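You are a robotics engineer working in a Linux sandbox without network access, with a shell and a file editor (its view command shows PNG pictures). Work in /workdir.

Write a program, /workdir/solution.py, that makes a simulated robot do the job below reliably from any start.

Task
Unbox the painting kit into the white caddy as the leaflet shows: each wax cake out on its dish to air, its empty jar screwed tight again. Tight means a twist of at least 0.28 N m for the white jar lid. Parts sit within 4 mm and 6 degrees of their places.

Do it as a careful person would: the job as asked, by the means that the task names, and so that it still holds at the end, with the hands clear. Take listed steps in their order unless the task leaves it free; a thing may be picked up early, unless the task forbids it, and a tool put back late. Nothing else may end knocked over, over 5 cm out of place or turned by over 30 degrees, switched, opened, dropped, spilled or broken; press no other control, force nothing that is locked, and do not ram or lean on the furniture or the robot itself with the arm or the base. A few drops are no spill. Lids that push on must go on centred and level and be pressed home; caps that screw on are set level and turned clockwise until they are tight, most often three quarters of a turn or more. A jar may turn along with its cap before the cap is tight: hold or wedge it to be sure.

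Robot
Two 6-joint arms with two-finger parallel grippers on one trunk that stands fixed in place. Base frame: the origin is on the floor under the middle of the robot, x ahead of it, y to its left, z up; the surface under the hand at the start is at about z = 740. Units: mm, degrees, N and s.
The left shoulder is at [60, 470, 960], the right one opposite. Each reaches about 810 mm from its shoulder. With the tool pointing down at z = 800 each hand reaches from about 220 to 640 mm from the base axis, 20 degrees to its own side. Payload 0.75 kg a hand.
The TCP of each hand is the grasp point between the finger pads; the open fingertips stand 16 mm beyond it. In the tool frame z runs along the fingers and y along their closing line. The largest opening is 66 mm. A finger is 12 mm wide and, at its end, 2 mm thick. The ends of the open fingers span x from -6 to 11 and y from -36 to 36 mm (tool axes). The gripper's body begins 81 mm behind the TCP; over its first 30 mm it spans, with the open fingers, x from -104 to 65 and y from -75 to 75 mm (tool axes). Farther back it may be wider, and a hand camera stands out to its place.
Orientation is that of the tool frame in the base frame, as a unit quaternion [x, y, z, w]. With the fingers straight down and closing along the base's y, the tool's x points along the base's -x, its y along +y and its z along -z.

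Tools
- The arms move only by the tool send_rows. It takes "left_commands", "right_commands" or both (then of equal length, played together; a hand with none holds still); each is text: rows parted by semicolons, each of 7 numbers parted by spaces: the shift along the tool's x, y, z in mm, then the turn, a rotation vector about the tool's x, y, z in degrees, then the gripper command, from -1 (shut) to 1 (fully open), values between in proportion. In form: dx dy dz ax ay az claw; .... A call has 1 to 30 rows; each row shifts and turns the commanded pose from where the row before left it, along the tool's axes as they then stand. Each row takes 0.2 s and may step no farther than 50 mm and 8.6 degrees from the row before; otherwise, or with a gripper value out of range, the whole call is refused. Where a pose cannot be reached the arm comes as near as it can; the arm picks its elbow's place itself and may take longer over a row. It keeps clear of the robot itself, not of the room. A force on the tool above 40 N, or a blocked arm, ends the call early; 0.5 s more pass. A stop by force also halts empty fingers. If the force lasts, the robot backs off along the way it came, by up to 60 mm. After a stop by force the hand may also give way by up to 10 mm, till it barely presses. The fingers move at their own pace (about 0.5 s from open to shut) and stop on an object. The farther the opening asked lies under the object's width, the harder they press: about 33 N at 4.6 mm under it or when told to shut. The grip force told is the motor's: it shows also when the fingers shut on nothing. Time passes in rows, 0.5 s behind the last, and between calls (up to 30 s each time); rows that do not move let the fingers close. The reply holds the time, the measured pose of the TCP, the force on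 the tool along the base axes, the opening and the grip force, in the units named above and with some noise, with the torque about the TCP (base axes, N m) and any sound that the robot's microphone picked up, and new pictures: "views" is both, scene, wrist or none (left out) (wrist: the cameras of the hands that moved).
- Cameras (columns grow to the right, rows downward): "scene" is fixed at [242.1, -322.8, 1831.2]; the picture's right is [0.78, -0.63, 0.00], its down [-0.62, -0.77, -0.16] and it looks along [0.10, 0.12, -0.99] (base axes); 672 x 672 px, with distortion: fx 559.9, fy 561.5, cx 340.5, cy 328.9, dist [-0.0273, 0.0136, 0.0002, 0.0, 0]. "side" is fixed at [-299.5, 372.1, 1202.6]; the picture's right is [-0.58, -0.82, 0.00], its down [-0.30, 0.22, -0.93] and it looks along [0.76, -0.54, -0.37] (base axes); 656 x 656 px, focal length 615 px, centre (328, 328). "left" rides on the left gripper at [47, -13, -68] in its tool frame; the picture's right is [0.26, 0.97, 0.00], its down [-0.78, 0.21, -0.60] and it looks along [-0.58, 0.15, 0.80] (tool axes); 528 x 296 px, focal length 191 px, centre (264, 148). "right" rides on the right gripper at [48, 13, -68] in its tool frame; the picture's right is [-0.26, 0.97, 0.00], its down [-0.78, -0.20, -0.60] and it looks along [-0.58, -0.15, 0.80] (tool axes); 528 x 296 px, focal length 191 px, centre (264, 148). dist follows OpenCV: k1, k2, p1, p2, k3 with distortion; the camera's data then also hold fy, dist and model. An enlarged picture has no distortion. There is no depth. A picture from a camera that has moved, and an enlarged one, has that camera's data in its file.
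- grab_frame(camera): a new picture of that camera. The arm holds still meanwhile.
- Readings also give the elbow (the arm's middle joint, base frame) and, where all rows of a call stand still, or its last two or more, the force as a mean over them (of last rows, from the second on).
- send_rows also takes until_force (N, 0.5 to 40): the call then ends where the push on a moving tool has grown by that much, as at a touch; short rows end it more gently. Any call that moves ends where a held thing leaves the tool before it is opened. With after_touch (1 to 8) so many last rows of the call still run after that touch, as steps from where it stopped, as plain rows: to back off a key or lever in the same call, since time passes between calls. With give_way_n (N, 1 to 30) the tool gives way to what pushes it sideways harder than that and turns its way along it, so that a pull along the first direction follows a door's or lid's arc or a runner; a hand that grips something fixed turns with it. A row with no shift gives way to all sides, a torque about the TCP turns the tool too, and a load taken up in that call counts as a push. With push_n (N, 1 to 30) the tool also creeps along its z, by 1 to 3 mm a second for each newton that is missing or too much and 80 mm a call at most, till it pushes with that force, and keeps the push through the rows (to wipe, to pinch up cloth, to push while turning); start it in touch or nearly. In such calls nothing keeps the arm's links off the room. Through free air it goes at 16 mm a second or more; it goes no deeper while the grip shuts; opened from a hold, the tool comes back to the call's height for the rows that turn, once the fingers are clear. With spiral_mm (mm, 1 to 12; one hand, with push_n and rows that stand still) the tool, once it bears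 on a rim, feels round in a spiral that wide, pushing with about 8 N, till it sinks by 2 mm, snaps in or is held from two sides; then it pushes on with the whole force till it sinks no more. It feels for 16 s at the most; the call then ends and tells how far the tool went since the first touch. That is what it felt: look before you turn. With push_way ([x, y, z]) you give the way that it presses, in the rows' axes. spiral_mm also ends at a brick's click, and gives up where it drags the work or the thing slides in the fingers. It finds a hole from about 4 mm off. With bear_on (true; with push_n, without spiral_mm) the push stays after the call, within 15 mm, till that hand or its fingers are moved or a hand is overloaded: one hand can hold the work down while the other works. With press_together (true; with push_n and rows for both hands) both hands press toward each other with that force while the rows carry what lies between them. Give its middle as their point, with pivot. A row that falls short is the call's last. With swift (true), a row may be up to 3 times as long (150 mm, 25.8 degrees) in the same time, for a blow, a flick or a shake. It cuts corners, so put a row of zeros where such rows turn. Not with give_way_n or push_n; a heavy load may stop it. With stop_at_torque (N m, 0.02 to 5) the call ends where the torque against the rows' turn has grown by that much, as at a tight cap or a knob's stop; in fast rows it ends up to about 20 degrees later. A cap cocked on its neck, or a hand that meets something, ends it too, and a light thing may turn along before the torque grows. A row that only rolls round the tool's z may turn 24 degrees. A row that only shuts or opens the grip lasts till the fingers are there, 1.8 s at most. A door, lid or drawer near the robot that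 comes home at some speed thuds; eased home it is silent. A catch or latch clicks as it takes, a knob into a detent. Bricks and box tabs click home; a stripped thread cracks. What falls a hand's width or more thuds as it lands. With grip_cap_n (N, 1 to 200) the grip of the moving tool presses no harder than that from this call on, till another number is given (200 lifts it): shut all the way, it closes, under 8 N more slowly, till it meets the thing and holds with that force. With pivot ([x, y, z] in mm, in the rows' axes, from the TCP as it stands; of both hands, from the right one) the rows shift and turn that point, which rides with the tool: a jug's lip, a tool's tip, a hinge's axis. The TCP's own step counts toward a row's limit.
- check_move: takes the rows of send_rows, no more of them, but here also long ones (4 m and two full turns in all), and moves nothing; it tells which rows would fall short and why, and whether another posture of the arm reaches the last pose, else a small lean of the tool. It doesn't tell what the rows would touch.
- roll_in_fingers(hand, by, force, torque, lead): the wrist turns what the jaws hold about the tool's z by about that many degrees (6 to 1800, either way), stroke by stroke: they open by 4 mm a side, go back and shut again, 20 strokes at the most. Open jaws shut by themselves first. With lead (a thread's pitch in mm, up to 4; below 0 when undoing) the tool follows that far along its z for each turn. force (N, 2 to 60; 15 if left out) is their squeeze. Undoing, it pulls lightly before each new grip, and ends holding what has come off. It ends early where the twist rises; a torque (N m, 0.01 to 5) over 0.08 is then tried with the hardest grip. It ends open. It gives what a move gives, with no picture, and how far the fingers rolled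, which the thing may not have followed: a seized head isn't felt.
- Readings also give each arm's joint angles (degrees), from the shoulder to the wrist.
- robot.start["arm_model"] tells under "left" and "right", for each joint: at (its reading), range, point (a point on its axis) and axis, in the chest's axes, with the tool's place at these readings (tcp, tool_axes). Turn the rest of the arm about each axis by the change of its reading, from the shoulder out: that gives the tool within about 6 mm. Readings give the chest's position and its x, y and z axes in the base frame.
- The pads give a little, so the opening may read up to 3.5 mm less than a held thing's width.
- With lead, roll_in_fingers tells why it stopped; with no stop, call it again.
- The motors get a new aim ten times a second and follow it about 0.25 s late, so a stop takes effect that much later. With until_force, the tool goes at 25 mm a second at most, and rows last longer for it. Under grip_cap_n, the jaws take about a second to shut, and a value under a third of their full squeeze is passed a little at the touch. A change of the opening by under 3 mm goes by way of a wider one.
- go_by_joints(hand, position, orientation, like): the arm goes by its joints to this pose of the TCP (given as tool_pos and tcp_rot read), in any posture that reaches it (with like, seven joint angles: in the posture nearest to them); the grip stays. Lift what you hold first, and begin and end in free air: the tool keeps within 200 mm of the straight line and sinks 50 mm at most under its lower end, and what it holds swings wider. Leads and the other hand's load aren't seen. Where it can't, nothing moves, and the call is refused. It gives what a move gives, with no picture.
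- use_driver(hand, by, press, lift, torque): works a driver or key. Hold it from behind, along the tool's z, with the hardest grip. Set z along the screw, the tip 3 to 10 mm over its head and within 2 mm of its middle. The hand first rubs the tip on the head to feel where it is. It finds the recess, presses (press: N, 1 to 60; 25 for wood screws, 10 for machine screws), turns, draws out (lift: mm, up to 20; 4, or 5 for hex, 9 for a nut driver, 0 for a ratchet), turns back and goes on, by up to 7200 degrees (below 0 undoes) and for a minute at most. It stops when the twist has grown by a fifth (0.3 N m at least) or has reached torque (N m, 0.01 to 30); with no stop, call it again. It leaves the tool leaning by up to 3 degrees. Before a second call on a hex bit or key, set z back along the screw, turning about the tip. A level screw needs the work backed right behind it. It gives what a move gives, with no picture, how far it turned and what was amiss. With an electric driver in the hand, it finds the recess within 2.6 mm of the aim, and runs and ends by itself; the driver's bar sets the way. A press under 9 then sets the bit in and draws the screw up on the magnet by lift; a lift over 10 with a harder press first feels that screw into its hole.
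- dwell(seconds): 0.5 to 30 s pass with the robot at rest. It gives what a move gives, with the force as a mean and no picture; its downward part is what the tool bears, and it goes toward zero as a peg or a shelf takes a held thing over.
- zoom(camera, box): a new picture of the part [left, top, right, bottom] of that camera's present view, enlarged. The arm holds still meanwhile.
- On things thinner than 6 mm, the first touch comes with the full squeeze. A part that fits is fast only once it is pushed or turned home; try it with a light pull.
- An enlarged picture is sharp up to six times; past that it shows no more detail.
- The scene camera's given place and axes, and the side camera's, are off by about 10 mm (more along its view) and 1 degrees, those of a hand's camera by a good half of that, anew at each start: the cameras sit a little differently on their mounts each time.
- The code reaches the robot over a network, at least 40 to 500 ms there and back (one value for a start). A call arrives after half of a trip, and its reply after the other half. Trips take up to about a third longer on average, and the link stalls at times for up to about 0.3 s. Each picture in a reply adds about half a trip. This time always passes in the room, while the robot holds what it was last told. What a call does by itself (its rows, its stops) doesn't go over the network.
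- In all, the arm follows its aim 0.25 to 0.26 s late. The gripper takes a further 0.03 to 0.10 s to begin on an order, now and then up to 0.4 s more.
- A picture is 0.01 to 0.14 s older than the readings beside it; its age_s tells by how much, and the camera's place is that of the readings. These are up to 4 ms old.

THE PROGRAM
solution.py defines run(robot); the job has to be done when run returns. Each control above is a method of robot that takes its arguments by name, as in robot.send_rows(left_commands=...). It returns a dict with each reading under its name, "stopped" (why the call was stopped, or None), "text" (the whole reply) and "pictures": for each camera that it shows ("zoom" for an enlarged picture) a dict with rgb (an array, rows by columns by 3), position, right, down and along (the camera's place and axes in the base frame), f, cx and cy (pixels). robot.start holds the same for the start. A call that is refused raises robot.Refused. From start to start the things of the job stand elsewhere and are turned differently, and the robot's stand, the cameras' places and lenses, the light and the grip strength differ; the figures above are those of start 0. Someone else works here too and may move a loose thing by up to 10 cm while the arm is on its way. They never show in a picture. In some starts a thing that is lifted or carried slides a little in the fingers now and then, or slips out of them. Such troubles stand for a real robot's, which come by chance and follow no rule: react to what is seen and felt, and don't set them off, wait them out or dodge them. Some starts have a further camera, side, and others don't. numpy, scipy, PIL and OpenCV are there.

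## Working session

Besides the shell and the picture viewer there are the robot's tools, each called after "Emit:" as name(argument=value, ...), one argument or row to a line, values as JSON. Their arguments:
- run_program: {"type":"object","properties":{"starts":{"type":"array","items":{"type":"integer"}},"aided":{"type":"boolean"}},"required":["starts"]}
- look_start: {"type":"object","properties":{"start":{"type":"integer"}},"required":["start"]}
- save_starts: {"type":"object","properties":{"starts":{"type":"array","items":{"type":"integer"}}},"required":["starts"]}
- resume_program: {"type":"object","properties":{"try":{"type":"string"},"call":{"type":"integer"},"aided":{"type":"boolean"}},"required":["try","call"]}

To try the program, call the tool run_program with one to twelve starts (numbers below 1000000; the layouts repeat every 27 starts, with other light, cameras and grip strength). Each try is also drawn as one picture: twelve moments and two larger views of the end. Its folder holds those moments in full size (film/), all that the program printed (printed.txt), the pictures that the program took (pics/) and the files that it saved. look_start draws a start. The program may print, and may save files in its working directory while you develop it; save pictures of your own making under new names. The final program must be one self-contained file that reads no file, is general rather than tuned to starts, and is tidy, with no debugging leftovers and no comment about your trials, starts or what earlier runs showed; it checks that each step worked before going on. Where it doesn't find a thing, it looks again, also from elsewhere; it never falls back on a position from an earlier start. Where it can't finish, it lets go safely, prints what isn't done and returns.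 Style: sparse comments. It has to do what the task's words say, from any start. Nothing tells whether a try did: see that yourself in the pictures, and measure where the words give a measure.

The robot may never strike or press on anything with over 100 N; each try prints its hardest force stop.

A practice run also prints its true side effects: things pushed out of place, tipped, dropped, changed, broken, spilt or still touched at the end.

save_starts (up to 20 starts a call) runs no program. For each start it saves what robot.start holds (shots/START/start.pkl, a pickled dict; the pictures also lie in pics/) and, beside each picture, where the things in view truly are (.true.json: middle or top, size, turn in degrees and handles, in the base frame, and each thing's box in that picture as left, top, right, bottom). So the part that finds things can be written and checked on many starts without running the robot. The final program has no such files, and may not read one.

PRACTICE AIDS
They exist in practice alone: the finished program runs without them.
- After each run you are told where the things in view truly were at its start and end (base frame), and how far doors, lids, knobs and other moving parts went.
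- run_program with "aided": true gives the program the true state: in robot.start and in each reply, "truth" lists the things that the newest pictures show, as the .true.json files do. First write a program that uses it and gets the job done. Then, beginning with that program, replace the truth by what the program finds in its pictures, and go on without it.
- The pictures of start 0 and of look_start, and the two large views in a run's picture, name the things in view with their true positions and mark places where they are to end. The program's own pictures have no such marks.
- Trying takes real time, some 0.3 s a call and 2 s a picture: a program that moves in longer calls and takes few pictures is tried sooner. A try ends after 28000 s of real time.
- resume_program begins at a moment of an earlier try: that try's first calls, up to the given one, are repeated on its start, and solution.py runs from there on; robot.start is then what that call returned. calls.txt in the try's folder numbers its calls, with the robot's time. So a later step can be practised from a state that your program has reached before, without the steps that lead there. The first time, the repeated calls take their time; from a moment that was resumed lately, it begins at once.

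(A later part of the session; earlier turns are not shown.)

```bash
cd /workdir && cat src/k_handling.py src/j_survey.py src/m_job.py src/z_main.py
```

```text
# ---------------------------------------------------------------- picking up and setting down

class Replan(Trouble):
    """Things are not quite as the plan took them to be."""


def parked(arm):
    return inverse(arm.side, Pose((50, 200 * arm.side, 980), about_z(-90 * arm.side) @ DOWN))


def joint_line(arm, goal):
    return [arm.q + (goal - arm.q) * share for share in eased(np.abs(goal - arm.q).max() / 5)]


class Handler:
    def __init__(self, rig, stock):
        self.rig, self.stock, self.planner, self.active = rig, stock, stock.planner, None

    def travel(self, arm, q):
        if q is None:
            raise Trouble("the %s arm cannot reach that far" % arm.name)
        path = self.planner.route(arm, q)
        straight = [k for k, p in enumerate(path[:-1]) if abs(p[4]) < 9]
        first, last = (straight[0], straight[-1] + 1) if straight else (len(path), len(path))
        legs = ((arm.follow, path[:first]), (lambda rest: arm.jump(rest[0]) or arm.follow(rest[:1]), path[last:]),
                (arm.follow, path[last + 1:]))
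        if not all(go(leg) for go, leg in legs if leg):
            raise Trouble("the %s arm was stopped on its way" % arm.name)

    def park(self):
        if self.active:
            self.travel(self.active, parked(self.active))
            self.active = None

    def use(self, arm):
        if self.active is not arm:
            self.park()
            self.active = arm
        for attempt in range(3):
            if arm.known:
                return
            self.calibrate(arm, attempt)
        if not arm.known:
            raise Trouble("the %s hand's camera does not show the caddy" % arm.name)

    def make_known(self, arm):
        if not arm.known:
            self.use(arm)

    def within_reach(self, arm, tool):
        """Joint angles for a tool pose, drawn toward the shoulder as far as need be."""
        inward = unit((self.rig.from_base(shoulder(arm.side)) - tool.p) * (1, 1, 0))
        return next(q for q in (arm.joints_for(tool.shifted(15 * k * inward)) for k in range(30)) if q is not None and q[2] > 45)

    def calibrate(self, arm, attempt):
        s = arm.side
        self.travel(arm, self.within_reach(arm, Pose((-70 + 20 * attempt, (60 + 25 * attempt) * s, 960), about_z(-30 * s) @ DOWN)))
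        views = []
        for opening in (40, OPEN):
            arm.grip(opening)
            views.append((arm.picture((144, 70, 384, 204)), arm.width))
        if not arm.learn_mount(views):
            return
        view = self.stock.look(arm)
        if view.fixed:
            arm.gain = arm.gain * self.rig.site.colour_gain([view])
            self.travel(arm, self.within_reach(arm, Pose((-110, 120 * s, 890), about_z(-80 * s) @ about_y(10) @ DOWN)))
            self.stock.look(arm)

    def peer(self, arm, point):
        """A close view of a point, from the side of the arm's shoulder."""
        self.use(arm)
        arm.opening = OPEN
        R = about_z(heading(self.rig.from_base(shoulder(arm.side)) - point)) @ about_y(26) @ DOWN
        self.travel(arm, self.within_reach(arm, Pose(vec(*point[:2], 770) - R @ (-11, 0, 160), R)))
        return self.stock.look(arm)

    def nearer_arm(self, point):
        return min(self.rig.arms.values(), key=lambda arm: norm(self.rig.from_base(shoulder(arm.side)) - point))

    def inspect(self, thing):
        """Takes a close look at a part and at what lies next to it."""
        view = self.peer(self.nearer_arm(thing.pose.p), thing.pose.p)
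        self.examine(thing, view, 100)
        self.stock.review_neighbours(thing, view)

    def sweep(self, thing):
        """Searches the table with the hands' cameras."""
        for y, x in itertools.product((340, 170, 0, -170, -340), (-110, 110)):
            point = vec(x, y, BOARD)
            finder = self.stock.finder(self.peer(self.nearer_arm(point), point), point)
            found = finder.find(thing, ZONE[np.linalg.norm(ZONE - point, axis=1) < 175], 6)
            if found and found[0].quality > 0.62:
                return self.stock.note(thing, found[0])

    def move(self, arm, target, step=12.0):
        if not arm.move(target, step):
            raise Trouble("the %s hand was stopped" % arm.name)

    def holds(self, arm, width):
        return max(width - 4.5, 0.4 * width) < arm.width < width + 3.5

    def pick(self, move):
        arm, thing, grip, tool = move.arm, move.thing, move.grip, move.pick.tool
        self.use(arm)
        arm.opening = move.pick.opening
        planned = thing.pose
        self.travel(arm, arm.joints_for(tool.shifted(way_in(tool) * hover_height(thing, planned, tool)), move.pick.q))
        for stage in range(2):
            self.examine(thing, self.stock.look(arm), 100 if stage == 0 else 10)
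            if stage == 0 and self.stock.is_home(thing):
                thing.placed = True
                raise Replan("the %s is in its place already" % thing.name)
            if norm(thing.pose.p - planned.p) > 3 or angle(thing.pose.R[:, 2], planned.R[:, 2]) > 4 or (
                    thing.period and angle(thing.pose.R[:, 0] * np.sign(thing.pose.R[:, 0] @ planned.R[:, 0]), planned.R[:, 0]) > 4):
                raise Replan("the %s is not where it was thought to be" % thing.name)
            tool = aligned(thing, thing.pose, grip.pose, tool)
            if stage == 0:
                over = tool.shifted(way_in(tool) * (hover_height(thing, planned, tool) - 21))
                self.move(arm, over)
                arm.settle(over, (1.3, 3.0, 1.5), PAD_POINT, 3)
                self.move(arm, tool, 5)
            arm.settle(tool, (2.0, 2.0, 2.0) if stage == 0 else (1.1, 1.0, 1.5), PAD_POINT, 3)
        arm.grip(0, thing.squeeze)
        if not self.holds(arm, grip.width):
            arm.grip(move.pick.opening)
            raise Trouble("the fingers missed the %s" % thing.name)
        arm.load, arm.hold = thing, centred(thing, arm.pose.inv() * thing.pose, grip)
        arm.held_width, arm.origin, thing.placed = arm.width, thing.pose if thing.level else None, False
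        way = self.planner.lift_way(thing, self.planner.obstacles(thing))[0]
        self.move(arm, arm.pose.shifted(way * 30), 7)

    def examine(self, thing, view, reach):
        sighting = self.stock.seek(thing, view, reach)
        if sighting.quality < 0.45:
            thing.pose = None
            raise Trouble("the %s is not to be seen" % thing.name)
        self.stock.note(thing, sighting)

    def still_holds(self, arm):
        return arm.width > arm.held_width - np.clip(0.25 * arm.held_width, 1.0, 8.0)

    def check_hold(self, arm, margin=0.3):
        """Looks where the hand is, and how the part sits in it; a slide must fit better by the margin to be believed."""
        thing = arm.load
        view = self.stock.look(arm)
        if not self.still_holds(arm):
            raise Trouble("the %s slipped out of the fingers" % thing.name)
        tool, around = view.tool, self.planner.obstacles(thing)
        pose = tool * arm.hold
        axes = np.kron(np.eye(2), tool.R)

        def fit(start, shift, lean):
            cov = axes @ np.diag(vec(shift, 0.2, shift, 0.4, lean, 0.4) ** 2) @ axes.T
            return Sighting(thing, view, around, start, without_spin(thing, start.R, cov), 2.0 + shift)

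        best = fit(pose, 0.5, 0.35)
        if best.quality < 0.92 - margin:
            starts = [pose.nudged(axes @ vec(x, 0, z, 0, a, 0)) for x, z, a in SLIDES]
            other = max((fit(s, 3, 4) for s in starts), key=lambda s: s.quality)
            best = other if other.quality > best.quality + margin else best
        if best.quality > 0.4:
            arm.hold = tool.inv() * best.pose
        view.sighting = best
        return view

    def place(self, move):
        arm, thing, goal = move.arm, move.thing, move.goal
        sink = thing.sink if move.final else 0.0
        down = -goal.R[2] * thing.depth(goal.R)

        def tool_at(height):
            return aligned(thing, goal.shifted(Z * height), arm.hold.inv(), move.drop.tool)

        self.travel(arm, arm.joints_for(tool_at(sink + 24), move.drop.q))
        if not self.stock.shows_caddy(self.check_hold(arm)) and move.final:
            raise Trouble("the caddy is not where it was")
        for shift, margin in ((0, 0.3), (0, 0.12), (1.4, 0.12), (-1.4, 0.12), (2.8, 0.12), (-2.8, 0.12)):
            self.move(arm, tool_at(sink + 7), 7)
            self.check_hold(arm, margin)
            tips = min(tool_at(0)(finger_section(s, arm.width, 0))[:, 2].min() for s in (1, -1))
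            last = max(0.3, goal(down)[2] + sink + 1.0 - tips)
            target = tool_at(last).shifted(shift * unit(np.cross(arm.pose.R[:, 1], Z)))
            if arm.ease_in(target, arm.hold(down), sink - last, thing.play if move.final else 2.0):
                break
            if not self.still_holds(arm):
                raise Trouble("the %s slipped out of the fingers" % thing.name)
            if (arm.pose * arm.hold)(down)[2] - goal(down)[2] < (0.4 * sink if move.final else 8):
                break
            self.move(arm, tool_at(sink + 14), 7)
        else:
            raise Trouble("the %s does not go into its place" % thing.name)
        self.release(arm, move.drop.opening, goal)
        sighting = self.stock.seek(thing, self.stock.look(arm), 40)
        self.stock.note(thing, sighting)
        if sighting.quality < 0.4:
            thing.pose = None
            raise Trouble("the %s is not where it was put" % thing.name)
        thing.placed = self.stock.is_home(thing)

    def release(self, arm, opening, pose):
        thing = arm.load
        arm.grip(opening)
        arm.load, thing.pose, thing.level = None, aligned(thing, pose, Pose(), arm.pose * arm.hold), True
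        self.move(arm, arm.pose.shifted(way_in(arm.pose) * hover_height(thing, pose, arm.pose)), 8)

    def report(self, trouble):
        print("Trying again:", trouble)

    def rise(self, arm, height):
        for step in (height, height / 3):
            try:
                return arm.move(arm.pose.shifted(way_in(arm.pose) * step), 8)
            except Trouble:
                continue

    def set_down(self, arm):
        """Puts what the hand holds back where it came from, or else on a free spot."""
        thing = arm.load
        obstacles, grip = self.planner.obstacles(thing), Grip(Z, 0, 0, arm.width + 1)
        grip.pose = arm.hold.inv()
        spots = [s for lean in thing.leans[:1] + thing.lying for s in self.planner.free_spots(thing, obstacles, lean, True)]
        if arm.origin and self.planner.room_round(thing, arm.origin, obstacles) > 8:
            spots.append(arm.origin)
        stops = [(self.planner.stop(arm, thing, spot, grip, obstacles, 60), spot) for spot in spots]
        stops = [(stop.cost + 10 * (spot is not arm.origin), k, stop, spot) for k, (stop, spot) in enumerate(stops) if stop]
        if not stops:
            raise Trouble("there is no room to set the %s down" % thing.name)
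        stop, spot = min(stops)[2:]
        self.place(Transfer(thing, arm, grip, stop, spot, stop, False))

    def back_off(self):
        """Leaves the working hand empty and clear of things."""
        arm = self.active
        for attempt in range(3):
            if arm is None or arm.load is None or not self.still_holds(arm):
                break
            try:
                if arm.pose.p[2] < 850:
                    self.rise(arm, 30)
                return self.set_down(arm)
            except Trouble as trouble:
                self.report(trouble)
        if arm is not None:
            if arm.load is not None and self.still_holds(arm):
                self.lower_till_touch(arm)
            if arm.load is not None:
                arm.load.pose, arm.load = None, None
            if arm.opening < arm.width + 1:
                arm.grip(arm.width + 10)
            self.rise(arm, 35)

    def lower_till_touch(self, arm):
        drop = (arm.pose * arm.hold)(arm.load.solids.skin(10))[:, 2].min() - BOARD
        try:
            arm.move(arm.pose.shifted(-Z * drop), 5, free=False, until_force=9)
        except Trouble as trouble:
            self.report(trouble)

    def transfer(self, move):
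        if isinstance(move.thing, Jar) and not move.thing.tight and move.grip.tilt < 60:
            return Screwing(self, move).run()
        self.pick(move)
        self.place(move)


PAD_POINT = (PAD_X, 0, TIP - 5)
SLIDES = [(x, z, a) for x, z in ((0, 0), (5, 0), (-5, 0), (0, 5), (0, -4)) for a in (0, 12, -12)]


def centred(thing, hold, grip):
    """A part's pose in the tool frame once the fingers have squared it up."""
    meant = aligned(thing, Pose(), grip.pose, hold.inv()).inv()
    turn = swing(hold.R @ meant.R[1], Y)
    return Pose((hold.p[0], meant.p[1], hold.p[2]), turn @ hold.R)


# ---------------------------------------------------------------- keeping track of where everything is

FOREIGN_CELL = 4.0


def misplacement(thing, pose, goal):
    """How far a part is from a goal: sideways, in height, and in angle."""
    turn = abs(wrap(heading(goal.R.T @ pose.R[:, 0]), thing.period)) if thing.period else 0.0
    at = Z * (thing.sink - thing.half)
    return vec(norm((pose(at) - goal(at))[:2]), abs(pose.p[2] - goal.p[2]), max(angle(pose.R[:, 2], Z), turn))


class Inventory:
    def __init__(self, rig):
        self.rig, self.overhead = rig, Overhead(rig)
        self.things = [Cake("pink"), Cake("blue"), Jar(), Jar(), Tray(), Tray(), Tube("pink"), Tube("blue"),
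                       Pen("pink"), Pen("blue"), Tweezers()]
        self.planner = Planner(rig, self.things)

    def note(self, thing, sighting):
        thing.pose, thing.cov, thing.level = sighting.pose, sighting.cov, sighting.level

    def is_home(self, thing):
        at_goal = any((misplacement(thing, thing.pose, goal) < (3, 2.5, 4)).all() for goal in thing.goals(self.rig.site))
        return at_goal and (not isinstance(thing, Jar) or thing.tight)

    def shows_caddy(self, view):
        edges = self.rig.site.edges(view, ["caddy"], 4)
        weight, seen = match_edges(view, edges, 1.5)[2:] if len(edges) else (np.zeros(0), np.zeros(0))
        return (weight > 0.3).sum() > max(0.5 * seen.sum(), 12)

    def look(self, arm):
        """A view of the hand's camera, placed by the fixtures."""
        bodies = [t.body(arm.pose * arm.hold if t is arm.load else None) for t in self.things if t.pose is not None]
        self.rig.site.clutter = sum(bodies, Solids())
        return arm.look()

    def finder(self, view, point, *without):
        finder = Finder(view, self.rig.site, point)
        for thing in self.things:
            if thing.pose is not None and thing not in without and norm(thing.pose.p - point) < norm(view.pose.p - point) + 100:
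                finder.add(thing)
        return finder

    def recheck(self, thing, view, doubt=1.5):
        """Fits a part where it is believed to be."""
        slack = (doubt, 0.5, 0.5, 1.5 * doubt) if thing.level else (1.5 * doubt, 2.5, 5, 4)
        cov = spread_of(thing, thing.pose.R, *slack)
        return Sighting(thing, view, self.planner.obstacles(thing), thing.pose, cov, 2 * doubt, thing.level)

    def seek(self, thing, view, reach):
        """The best fit of a part within reach of where it is believed to be."""
        best = self.recheck(thing, view)
        if best.quality > 0.75 and thing.level:
            return best
        finder, axis = self.finder(view, thing.pose.p, thing), thing.pose.R[:, 2]
        best.quality -= 0.1 * (not thing.level)
        lean = min(thing.leans, key=lambda a: abs(a - angle(axis, Z)))
        R = swing(axis, about_z(heading(axis)) @ about_y(lean) @ Z) @ thing.pose.R
        found = [best, finder.sight(thing, Pose(finder.resting(thing, thing.pose.p, R)[0], R), True, 6)]
        if not thing.level:
            found.append(finder.sight(thing, thing.pose, False, 6))
        if max(s.quality for s in found) < 0.65:
            found += finder.find(thing, ZONE[np.linalg.norm((ZONE - thing.pose.p)[:, :2], axis=1) < reach], 6)
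        return max(found, key=lambda s: s.quality + 0.03 * (s is best))

    def review_neighbours(self, thing, view):
        for other in self.things:
            if other is not thing and other.pose is not None and not other.placed and norm(other.pose.p - thing.pose.p) < 90:
                sighting = self.seek(other, view, 15)
                if sighting.quality > 0.6 and sighting.shown > 0.6:
                    self.note(other, sighting)

    def track_fixtures(self, view):
        site = self.rig.site
        for name in ("caddy", "left carton", "right carton"):
            pose = site.poses[name]
            e = site.edges(view, [name]).moved(pose.inv())

            def fit_from(start, reaches):
                return fit_edges(lambda x: [(view, e.moved(pose * planar(*x)), None, True)], start, vec(30, 30, 8), reaches)

            fit = max((fit_from(np.zeros(3), r) for r in ((3, 2, 2), (14, 8, 4, 2, 2))), key=lambda f: f.count)
            if fit.share < 0.6:
                starts = np.mgrid[-96:97:16, -96:97:16, 0:1].reshape(3, -1).T
                fit = fit_from(max((fit_from(s, (16, 6)) for s in starts), key=lambda f: f.count).x, (16, 12, 8, 4, 2, 2))
            if fit.share > 0.5 and norm(fit.x * (1, 1, 3)) > 0.8:
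                site.poses[name] = pose * planar(*fit.x)
                for thing in self.things:
                    if thing.placed and name == "caddy":
                        thing.pose = site.poses[name] * pose.inv() * thing.pose

    def survey(self):
        """Finds every part in the view from above; both arms are to be parked."""
        view = self.overhead.mosaic()
        if self.planner.foreign is None:
            self.overhead.refine(view)
        self.track_fixtures(view)
        things = [t for t in self.things if all(t is not arm.load for arm in self.rig.arms.values())]
        for thing in things:
            if thing.pose is not None:
                sighting = self.recheck(thing, view)
                if sighting.quality < 0.5 and sighting.shown > 0.3 or norm(sighting.pose.p - thing.pose.p) > 3:
                    thing.pose, thing.placed = None, False
        lost_jars = [t for t in things if isinstance(t, Jar) and t.pose is None]
        for jar in lost_jars:
            jar.tight = all(j.tight for j in lost_jars)
        for thing in things:
            for goal in self.planner.free_goals(thing) if thing.pose is None else ():
                sighting = Sighting(thing, view, self.planner.obstacles(), goal, spread_of(thing, goal.R, 1, 1, 1, 1), 2, True)
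                if sighting.quality > 0.6:
                    self.note(thing, sighting)
        finder = self.finder(view, DECK * Z)
        for kind in (Tray, Pen, Tube, Cake, Tweezers, Jar):
            found = {}
            for thing in things:
                if isinstance(thing, kind) and thing.pose is None:
                    if thing.name not in found:
                        found[thing.name] = finder.search(thing)
                    if found[thing.name] and found[thing.name][0].quality > 0.55:
                        self.note(thing, found[thing.name].pop(0))
                        finder.add(thing)
        self.planner.foreign = self.foreign_map(view, finder.around)

    def foreign_map(self, view, known):
        """For each spot round the board, how deep it lies within things that are neither the table nor the kit."""
        grid = np.mgrid[-FIELD[0]:FIELD[0]:FOREIGN_CELL, -FIELD[1]:FIELD[1]:FOREIGN_CELL, TABLE:TABLE + 1].transpose(1, 2, 3, 0)[:, :, 0]
        uv = view.project(grid)
        light = np.log(cv2.GaussianBlur(view.img.mean(2), (0, 0), 1.2) + 10)
        sharp = cv2.blur((np.hypot(*np.gradient(light)) > 0.022).astype(np.float32), (9, 9))
        odd = (view.sample(uv, sharp) > 0.2) & (grid[..., 0] > -200) & (view.sample(uv, cv2.blur(view.hidden, (25, 25))) == 0)
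        odd[odd] = ~known[known.half[:, 2] < 65].hides(grid[odd] + 3 * Z, view.pose.p, -9)
        labels = ndimage.label(ndimage.binary_dilation(odd, iterations=2))[0]
        odd &= np.bincount(labels.ravel())[labels] > 150
        return FOREIGN_CELL * (ndimage.distance_transform_edt(ndimage.distance_transform_edt(~odd) < 16) - 16)


# ---------------------------------------------------------------- the job

class Job:
    def __init__(self, robot):
        self.rig = Rig(robot)
        self.stock = Inventory(self.rig)
        self.hands = Handler(self.rig, self.stock)

    def begin(self):
        arms = self.rig.arms.values()
        for arm in arms:
            arm.anchor()
        if not any(self.rig.follow({arm: joint_line(arm, parked(arm)) for arm in arms}) for _ in range(2)):
            raise Trouble("the arms could not clear the view")
        if not any(self.stock.overhead.locate() for _ in range(3)):
            raise Trouble("the caddy is not to be seen")
        self.stock.survey()
        self.rig.from_base = self.stock.overhead.base_frame()

    def survey(self):
        self.hands.park()
        self.stock.survey()

    def attempt(self, step, *arguments):
        """Runs a step; if it fails, frees the hands and looks at everything afresh."""
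        try:
            step(*arguments)
            return True
        except Replan as trouble:
            self.hands.report(trouble)
            return True
        except (Trouble, self.rig.robot.Refused) as trouble:
            self.hands.report(trouble)
            self.hands.back_off()
            self.survey()
            return False

    def advance(self, thing):
        move = self.stock.planner.next_transfer(thing)
        if move is None:
            self.hands.inspect(thing)
            move = self.stock.planner.next_transfer(thing)
        if move is None:
            raise Trouble("there is no way to take the %s to its place" % thing.name)
        self.hands.transfer(move)

    def set_aside(self, thing):
        move = self.stock.planner.aside(thing, thing.pose.p) or self.stock.planner.next_transfer(thing)
        if move is None:
            raise Trouble("there is no way to lift the %s" % thing.name)
        self.hands.transfer(move)

    def find(self, thing):
        """Looks for a missing part from above, from close by, and, if it is a cake, in the jars and under the trays."""
        self.survey()
        if thing.pose is None:
            self.attempt(self.hands.sweep, thing)
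        for cover in [t for t in self.stock.things if isinstance(t, (Jar, Tray)) and isinstance(thing, Cake)]:
            for _ in range(3):
                unchecked = not cover.tight if isinstance(cover, Jar) else not cover.level
                if thing.pose is None and cover.pose is not None and unchecked and self.attempt(self.set_aside, cover):
                    self.survey()

    def put_away(self, thing):
        failures = 0
        for _ in range(12):
            if thing.pose is None:
                self.find(thing)
            if thing.placed or thing.pose is None or failures > 3:
                return
            failures += not self.attempt(self.advance, thing)

    def run(self):
        self.begin()
        for _ in range(3):
            for thing in self.stock.things:
                self.put_away(thing)
            self.survey()
            if all(thing.placed for thing in self.stock.things):
                return

    def let_go(self):
        for step in (self.hands.back_off, self.hands.park):
            try:
                step()
            except (Trouble, self.rig.robot.Refused) as trouble:
                print("Could not clear the hand:", trouble)


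def run(robot):
    job = Job(robot)
    try:
        job.run()
    except (Trouble, Defeat, robot.Refused) as trouble:
        print("Giving up:", trouble)
    finally:
        job.let_go()
    left = [thing.name for thing in job.stock.things if not thing.placed]
    print("Not done: " + ", ".join(left) if left else "All parts are in the caddy, and both lids are tight.")
```

```bash
cd /workdir && cat src/g_things.py src/h_detect.py
```

```text
# ---------------------------------------------------------------- the parts of the kit
# A part's frame starts in its middle, with z up as the part is to stand in the caddy.

BACKGROUND = vec(195, 188, 172)
BEADS = {"pink": vec(125, 45, 70), "blue": vec(30, 45, 100)}
SMOKE, STEEL = vec(135, 130, 118), vec(110, 110, 105)
PLASTIC_HUE = {"pink": 25.0, "blue": 123.0}
TWEEZERS_SHAPE = ((-60, 2.1, 1.2), (-38, 4.1, 2.5), (-25, 5, 2.5), (10, 5, 2.2), (57, 4.5, 1.0))


def flanks(radii, low, high, eye, inner, outer, count):
    """The two outlines of a cone or cylinder that stands along z."""
    half = np.degrees(np.arccos(min(radii[0] / max(norm(eye[:2]), 1e-6), 1)))
    normals = [flat(heading(eye) + s * half) for s in (1, -1)]
    e = join([segment(n * radii[0] + Z * low, n * radii[1] + Z * high, n, inner, outer, count) for n in normals])
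    return e if half > 20 else e[:0]


def rounded(e, eye, radius):
    """Moves points from a square edge to where it shows once it is rounded."""
    graze = unit(np.cross(e.t, eye - e.p))
    graze *= np.sign((graze * e.n).sum(1, keepdims=True))
    e.p = e.p + radius * (np.where(e.tag[:, None] == CREASE, e.n, graze) - np.sqrt(2) * e.n)
    return e


def rim(radius, z, way, eye, inner, outer, count, bevel=0.4, crease=False):
    """What shows of the edge round a cylinder's top (way 1) or bottom (way -1)."""
    e = circle(Z * z, radius, inner, outer, count)
    flank, face = (unit(eye - e.p) * e.n).sum(1) > 0.1, (eye[2] - z) * way > 0
    e.n = unit(e.n + way * Z)
    e.step[flank & face], e.tag[flank & face] = 0, CREASE
    return rounded(e[(flank != face) | (flank & face & crease)], eye, bevel)


def rough(e):
    e.tag[:] = ROUGH
    return e


def filling(radius, heights):
    return np.array([flat(a) * radius + Z * z for z in heights for a in (0, 90, 180, 270)])


class Grip:
    """The tool's pose on a part: leaning by tilt, its fingertips so far beyond a point that lies between them."""

    def __init__(self, point, tilt, beyond, width, cost=0.0, turn=0.0):
        R = about_z(turn) @ about_y(tilt) @ DOWN
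        self.pose, self.width, self.cost, self.tilt = Pose(point - R @ (PAD_X, 0, TIP - beyond), R), width, cost, abs(tilt)


def either_way(*tilts):
    return sorted({s * t for t in tilts for s in (1, -1)}, key=abs)


def down_to(drop, tilt):
    """How far leaning fingertips reach when their lower corner is to be so far under a point."""
    return (drop - 5 * abs(np.sin(np.radians(tilt)))) / np.cos(np.radians(tilt))


class Thing:
    period, yaw, squeeze, fall = 0.0, 0.0, 20, 0.3
    leans, props, lying = (0.0,), (), ()
    hue, tolerance, least = 0.0, 15.0, 0.17

    def __init__(self, colour=None):
        self.colour, self.name = colour, " ".join(filter(None, (colour, self.noun)))
        self.pose, self.cov, self.level, self.placed, self.failures = None, None, True, False, 0

    def tint(self, red, blue, light, shade):
        """How much each pixel looks like this part, if shadows may darken it by shade."""
        off = np.abs(wrap(np.degrees(np.arctan2(blue + 0.03, red)) - self.hue))
        return np.clip(2 - off / self.tolerance, 0, 1) * np.clip(np.hypot(red, blue + 0.03) / self.least * 2 - 1, 0, 1)

    def body(self, pose=None):
        return self.solids.moved(pose or self.pose)

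    def goals(self, site):
        return [site.poses["caddy"] * Pose(mouth + Z * (self.half - self.sink), about_z(self.yaw)) for mouth in self.mouths]

    def stances(self):
        """Orientations in which it can rest, each with whether that is on a level surface."""
        for lean in self.leans + self.props:
            span = self.period if lean % 180 == 0 else 360.0
            sweep = np.radians(span) * self.solids.half.max() * (abs(np.sin(np.radians(lean))) if lean % 180 else 1)
            for turn in np.linspace(0, span, int(max(sweep, 2 * span / 360 * self.half * np.pi * (lean == 90)) / 4.2) + 1, endpoint=False):
                yield about_z(turn) @ about_y(lean), lean in self.leans

    def depth(self, R):
        """How far its lowest point lies under its middle."""
        s, down = self.solids, -R[2]
        reach = np.abs(down @ s.axes) * s.half
        reach[s.is_round, :2] = (np.hypot(*reach[s.is_round, :2].T) / 2)[:, None]
        return float((s.centre @ down + reach.sum(1)).max())


class Cake(Thing):
    noun, half, sink, play, squeeze, fall = "wax cake", 5.0, 4.0, 1.2, 5, 2.4
    grips = [Grip(Z * 2.5, t, down_to(4.8, t), 29, (t / 22) ** 2) for t in (0, 12, -12, 24, -24, 34)]
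    solids, core = cylinder(14.5, -5, 5), np.vstack([filling(12, (2,)), filling(9, (0,)) @ about_z(45)])

    def __init__(self, colour):
        super().__init__(colour)
        self.hue, self.mouths = {"pink": 5.0, "blue": 141.0}[colour], [DISH[colour]]

    def outline(self, eye):
        c = WAX[self.colour]
        up = np.sign(eye[2])
        return join([flanks((14.5, 14.5), -4, 4, eye, c, HUE, 2), rim(14.5, 5 * up, up, eye, c, HUE, 36, 1.0, True),
                     rough(rim(14.4, -5 * up, -up, eye, 0.6 * c, BACKGROUND, 28, 1.0))])


class Jar(Thing):
    noun, half, sink, play, mouths = "jar", 15.5, 8.0, 0.4, WELLS
    grips = [Grip(Z * 9.5, t, 7, 43, (t / 30) ** 2) for t in either_way(0, 12, 24, 32, 40, 46, 52, 58)]
    grips += [Grip(Z * 9.5, t, 7, 43, 6) for t in either_way(70, 82, 94, 106, 118)]
    grips += [Grip(Z * -7, t, 6, 38, 8) for t in either_way(132, 144)]
    leans, props, lying = (0.0, 82.5, 180.0), (20.0,), (82.5,)
    tight = False
    solids, core = cylinder(21.5, 3.5, 15.5) + cylinder(19, -15.5, 3.5), np.vstack([filling(14, (13,)), filling(6, (11,))])

    def tint(self, red, blue, light, shade):
        return np.clip(2 - np.hypot(red - 0.01, blue + 0.05) / 0.11, 0, 1) * np.clip((light + shade - 4.2) / 0.3, 0, 1)

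    def outline(self, eye):
        lid = join([flanks((21.3, 21.3), 4, 15, eye, WHITE, None, 3), rim(21.5, 15.5, 1, eye, WHITE, None, 44, crease=True),
                    rim(21.3, 3.5, -1, eye, WHITE, None, 36, crease=True)])
        glass = flanks((19, 19), -15, 3, eye, SMOKE, BACKGROUND, 5) + rim(19.3, -15.5, -1, eye, SMOKE, BACKGROUND, 32)
        return lid + rough(glass)[~cylinder(25, 3.5, 15.5).hides(glass.p, eye, 0)]


class Tray(Thing):
    noun, half, sink, play, mouths, period, yaw = "lilac tray", 8.0, 5.0, 0.5, BEDS, 180.0, 90.0
    grips = [Grip(vec(x, 0, 4), t, down_to(5.5, t), 48, (t / 30) ** 2 + (x / 14) ** 2) for t in (0, 15, -15, 30, -30) for x in (0, 20, -20)]
    grips += [Grip(vec(0, y, 4), t, down_to(5.5, t), 2.4, 8 + (t / 30) ** 2) for t in (0, 25, -25) for y in (22.8, -22.8)]
    hue, tolerance, least = 58.0, 14.0, 0.15
    solids, core = open_box(44, 24, 2.4, -8, -4, 8), np.mgrid[-36:37:18, -15:16:15, 0:1].reshape(3, -1).T

    def tint(self, red, blue, light, shade):
        return super().tint(red, blue, light, shade) * np.clip((light + shade - 4.3) / 0.3, 0, 1)

    def outline(self, eye):
        parts = []
        for out, along, reach, half in sides((44, 24)):
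            def line(inset, z, n, inner, outer, tag=0, gap=4.0):
                middle, ends = out * (reach - inset) + Z * z, along * (half - 2)
                return segment(middle - ends, middle + ends, unit(n), inner, outer, int(2 * half / gap), tag)

            if unit(eye - out * reach) @ out > 0.15:
                parts += [rounded(line(0, 8, out + Z, LILAC, 0.75 * LILAC, CREASE), eye, 0.6),
                          rounded(line(0, -8, out - Z, 0.6 * LILAC, BACKGROUND, ROUGH), eye, 2.0)]
            else:
                parts += [rounded(line(0, 8, out + Z, LILAC, HUE), eye, 0.6), line(1.8, 7.8, out + Z, 0.65 * LILAC, LILAC, gap=8.0)]
        return join(parts)


class Tube(Thing):
    noun, half, sink, play = "tube", 27.0, 25.0, 0.45
    grips = [Grip(Z * 20, t, 7, 25, (t / 35) ** 2) for t in either_way(0, 12, 24, 32, 40, 46, 52, 60)]
    grips += [Grip(Z * 0, t, 6, 24, 6) for t in either_way(70, 82, 94, 106, 118, 130)]
    grips += [Grip(Z * -16, t, 7, 24, 8) for t in either_way(132, 144)]
    leans, props, lying = (0.0, 90.0, 180.0), (72.0, 102.0), (90.0,)
    solids, core = cylinder(12.5, -27, 27), np.vstack([filling(9, (24, 21)), filling(5, (22,)), filling(4, (-8,))])

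    def __init__(self, colour):
        super().__init__(colour)
        self.hue, self.mouths = PLASTIC_HUE[colour], [TUBE_HOLE[colour]]

    def outline(self, eye):
        c, b = PLASTIC[self.colour], BEADS[self.colour]
        cap = join([flanks((12.4, 12.4), 16, 27, eye, c, HUE, 4), rim(12.5, 27, 1, eye, c, HUE, 32, 0.8, True),
                    rim(12.3, 16.4, -1, eye, c, None, 20)[:None if eye[2] > 16 else 0]])
        beads = flanks((11, 11), -25, 12, eye, b, BACKGROUND, 9) + rim(11, -25.5, -1, eye, b, BACKGROUND, 16)
        return cap + rough(beads)[~cylinder(14.5, 16, 27).hides(beads.p, eye, 0)]


class Pen(Thing):
    noun, half, sink, play = "pen", 60.0, 44.0, 0.5
    grips = [Grip(Z * 12, t, 7, 10, (t < 0) * 4) for t in either_way(45, 52, 60, 68)]
    grips += [Grip(Z * 6, t, down_to(4, 90 - abs(t)), 10, 8) for t in either_way(60, 68, 80, 92, 104, 116)]
    leans = (90.0,)
    solids = cylinder(6.4, -46, -7.5) + cylinder(5.5, -7.5, 60) + cylinder(3, -53, -46) + cylinder(1.2, -60, -53)
    core = filling(1.5, (-48, 0, 14, 28, 42, 54))

    def __init__(self, colour):
        super().__init__(colour)
        self.hue, self.mouths = PLASTIC_HUE[colour], [PEN_HOLE[colour]]

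    def outline(self, eye):
        c = PLASTIC[self.colour]
        e = join([flanks((4.8, 4.8), -6, 58, eye, c, HUE, 16), flanks((1.8, 5), -53, -46, eye, c, HUE, 3),
                  flanks((6.1, 6.1), -42, -10, eye, WHITE, None, 7), rim(4.7, 59.6, 1, eye, c, HUE, 14, 1.0)])
        for z, way in ((-7.2, -1), (-44.3, 1)):
            joint = circle(Z * z, 5.1, c, WHITE, 14)
            joint = joint[(unit(eye - joint.p) * joint.n).sum(1) > 0.45]
            joint.n[:] = way * Z
            e = e + joint
        return e


class Tweezers(Thing):
    noun, half, sink, play, mouths, period = "tweezers", 60.0, 44.0, 0.5, [SLOT], 180.0
    grips = [Grip(Z * 8, t, 7, 10, (t < 0) * 4) for t in either_way(45, 52, 60, 68)]
    grips += [Grip(Z * -5, t, down_to(2, 90 - abs(t)), 10, 8) for t in either_way(60, 68, 80, 92, 104, 116)]
    leans = (90.0,)
    solids = box((-2.5, 2.5), (-5, 5), (-38, 60)) + box((-2, 2), (-3.2, 3.2), (-60, -38))
    core = filling(1.0, (-32, -15, 0, 15, 30, 45, 55))

    def tint(self, red, blue, light, shade):
        return np.clip(2 - np.hypot(red - 0.01, blue + 0.05) / 0.08, 0, 1) * np.clip((5.15 - light) / 0.15, 0, 1)

    def outline(self, eye):
        face, parts = np.sign(eye[0]), []
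        for s in (1, -1):
            for (z0, y0, x0), (z1, y1, x1), count in zip(TWEEZERS_SHAPE, TWEEZERS_SHAPE[1:], (6, 3, 8, 10)):
                side = -face if s * eye[1] > 5 else face
                parts.append(segment((side * x0, s * y0, z0), (side * x1, s * y1, z1), s * Y, STEEL, None, count))
        end = -face if eye[2] > 60 else face
        return join(parts + [segment((face * 2.5, -4, -38), (face * 2.5, 4, -38), -Z, STEEL, WHITE, 8),
                             segment((end, -3, 60), (end, 3, 60), Z, STEEL, None, 4)])


# ---------------------------------------------------------------- finding the parts in a picture

ZONE = np.mgrid[-225:226:2.5, -480:481:2.5, BOARD:BOARD + 1].reshape(3, -1).T


def without_spin(thing, R, cov):
    if not thing.period:
        keep = np.eye(3) - np.outer(R[:, 2], R[:, 2])
        cov[3:, 3:] = keep @ cov[3:, 3:] @ keep + 1e-3 * np.eye(3)
    return cov


def spread_of(thing, R, shift, height, lean, turn):
    """Covariance of a nudge of a part's pose."""
    return without_spin(thing, R, np.diag(vec(shift, shift, height, lean, lean, turn) ** 2))


class Sighting:
    """A part's pose as fitted to a view, from a start and a prior; quality is near 1 for a perfect match."""

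    def __init__(self, thing, view, around, start, cov, reach, level=False, prior=None):
        prior = prior or start
        scale = view.scale(start.p)
        first = float(np.clip(reach * scale, 3, 16))
        pose, around = start, around.near(start.p, thing.half + 110)
        for reaches in ((first, 0.7 * first + 0.6, 0.4 * first + 1), (0.25 * first + 1.5, 2)):
            e = thing.outline(pose.inv()(view.pose.p))
            sight = ~around.hides(pose(e.p), view.pose.p, 1.2)
            fit = fit_edges(lambda x: [(view, e.moved(prior.nudged(x)), None, sight)], pose.minus(prior), cov, reaches, np.zeros(6))
            pose = prior.nudged(fit.x)
        core = pose(thing.core)
        uv = view.project(core)
        shown = view.open_at(uv) & ~around.hides(core, view.pose.p, 1.2)
        self.tint = view.sample(uv, view.tint(thing))[shown].mean() if shown.any() else 0.0
        self.shown = fit.seen.mean()
        weight = np.where(fit.tags == ROUGH, 0.35, 1.0)
        self.share = weight @ fit.found / (weight @ (0.1 + 0.9 * fit.seen) + 1.5)
        self.quality = self.share * min(0.2 + 1.3 * self.tint, 1.0)
        self.pose, self.cov, self.level, self.fit = pose, fit.cov, level, fit


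class Finder:
    """Looks for parts in one view, round a point of interest."""

    def __init__(self, view, site, point):
        self.view, self.around, self.floors = view, site.solids(), site.solids()
        self.rack, known_edges = RACK_TOP.moved(site.poses["right carton"]), site.edges(view)
        blur = max(1.2 * view.scale(point), 1.0)
        level = np.log(cv2.GaussianBlur(view.img, (0, 0), blur) + 10)
        self.slopes = [cv2.Sobel(level, -1, dx, 1 - dx) * np.float32(blur * 0.31) for dx in (1, 0)]
        self.mask = (view.hidden > 0.5).astype(np.uint8)
        for a, b in zip(*(view.project(known_edges.p + s * known_edges.t).round().astype(int).tolist() for s in (-3.5, 3.5))):
            cv2.line(self.mask, a, b, 1, int(2 * blur) + 1)
        self.sharp = np.sqrt(sum((s ** 2).sum(2) for s in self.slopes)) > 0.14

    def add(self, thing):
        """Takes a part as found, so that its outline is not mistaken for another."""
        body = thing.body()
        self.around = self.around + body
        if isinstance(thing, Tray):
            self.floors, body = self.floors + body[:int(thing.level)], body[1:]
        for k in range(len(body.half)):
            hull = cv2.convexHull(self.view.project(body[k:k + 1].skin(8)).round().clip(-5000, 5000).astype(np.int32))
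            cv2.fillConvexPoly(self.mask, hull, 1)
            cv2.polylines(self.mask, [hull], True, 1, 5)

    def resting(self, thing, xy, R):
        points = np.c_[np.atleast_2d(xy)[:, :2], np.zeros(len(np.atleast_2d(xy)))]
        points[:, 2] = (self.floors + self.rack[:int(thing.half > 50)]).top(points, 4) + thing.depth(R)
        return points

    def candidates(self, thing, places, count):
        """The resting poses at these places whose outlines match best."""
        view, tint, found = self.view, self.view.tint(thing), []
        size = int(40 * view.scale(places.mean(0))) + 1
        busy = cv2.blur((self.sharp & (self.mask == 0)).astype(np.float32), (size, size))
        near = cv2.dilate(tint * (1 - self.mask), np.ones((size // 2 + 1,) * 2))
        uv = view.project(self.resting(thing, places, next(thing.stances())[0]))
        places = places[view.inside(uv) & (view.sample(uv, near) > 0.7) & (view.sample(uv, busy) > 0.05)]
        cells = places[:, :2] // (0.1 * (view.pose.p[2] - BOARD) + 15)
        for cell in np.unique(cells, axis=0):
            floor = self.resting(thing, places[(cells == cell).all(1)], np.eye(3)) - Z * thing.half
            for R, level in thing.stances():
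                points = floor + Z * thing.depth(R)
                colour = view.sample(view.project(points[:, None] + thing.core @ R.T), tint).mean(1)
                points, colour = points[colour > 0.45], colour[colour > 0.45]
                if len(points):
                    score = self.outline_match(thing, points, R) * np.minimum(colour + 0.2, 1)
                    found += [(score[k], Pose(points[k], R), level) for k in np.argsort(-score)[:2] if score[k] > 0.2]
        best = []
        for _, pose, level in sorted(found, key=lambda f: -f[0]):
            rivals = [b for b, _ in best if norm(b.p - pose.p) < 25]
            if len(rivals) < 3 and all(angle(b.R[:, 2], pose.R[:, 2]) > 15 or norm(b.p - pose.p) > 8 for b in rivals):
                best.append((pose, level))
                if len(best) == count:
                    break
        return best

    def outline_match(self, thing, points, R):
        view, middle = self.view, Pose(points.mean(0), R)
        e = thing.outline(middle.inv()(view.pose.p))[::2]
        _, t, n = image_normals(view, e.moved(middle))
        uv = view.project(points[:, None] + e.p @ R.T)
        gx, gy = (view.sample(uv, s) for s in self.slopes)
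        step, sideways = (gx * d[:, :1] + gy * d[:, 1:] for d in (n, t))
        size = np.linalg.norm(e.step, axis=1)
        strength = np.where(size > 0, (step * unit(e.step)).sum(2), np.linalg.norm(step, axis=2)) - 0.7 * np.linalg.norm(sideways, axis=2)
        match = np.clip(strength / np.maximum(0.45 * size, 0.2), 0, 1)
        return np.where(view.sample(uv, self.mask) > 0, 0.25, match).mean(1)

    def sight(self, thing, pose, level, reach=4.0):
        """The best fit near a resting pose: level if that will do, else leaning."""
        view, around = self.view, self.around
        first = Sighting(thing, view, around, pose, spread_of(thing, pose.R, 6, 0.3, 0.3, 10), reach, level)
        if level and not 0.2 < first.quality < 0.8:
            return first
        starts = [first.pose] + [first.pose.nudged(np.r_[0, 0, 4, 17 * flat(a)]) for a in range(0, 360, 60) if level and thing.leans[0] == 0]
        loose = max((Sighting(thing, view, around, s, spread_of(thing, s.R, 8, 5, 12, 12), reach) for s in starts), key=lambda s: s.quality)
        loose.quality -= 0.1
        return self.seat(thing, loose) if not level or loose.quality > first.quality + 0.05 else first

    def seat(self, thing, sighting):
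        """Slides a leaning part along the line of sight till it rests on something."""
        ray, skin = unit(sighting.pose.p - self.view.pose.p), sighting.pose(thing.solids.skin(6))
        around, slides = self.around.near(sighting.pose.p, thing.half + 60), np.arange(-12, 12.1, 0.5)
        doubt = np.sqrt(ray @ sighting.cov[:3, :3] @ ray)
        gaps = vec(*[around.distance(skin + s * ray).min() for s in slides])
        sighting.pose = sighting.pose.shifted(ray * slides[((slides / doubt) ** 2 + np.minimum((gaps / 1.5) ** 2, 9)).argmin()])
        return sighting

    def find(self, thing, places, count=4):
        """Sightings of a part at distinct places, the best first."""
        best, found, skin = [], [self.sight(thing, *c) for c in self.candidates(thing, places, count)], thing.solids.skin(4)
        for s in found:
            s.quality -= min(0.8 * (self.around.distance(s.pose(skin)) < -1.1).mean(), 0.25)
        for s in sorted(found, key=lambda s: -s.quality):
            if all(norm(s.pose.p - b.pose.p) > 25 for b in best):
                best.append(s)
        return best

    def search(self, thing):
        """As find, over the whole table; long parts are first looked for on their rack."""
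        found = self.find(thing, ZONE[self.rack.top(ZONE) > 0], 6) if thing.half > 50 else []
        return found if found and found[0].quality > 0.6 else self.find(thing, ZONE, 10)
```

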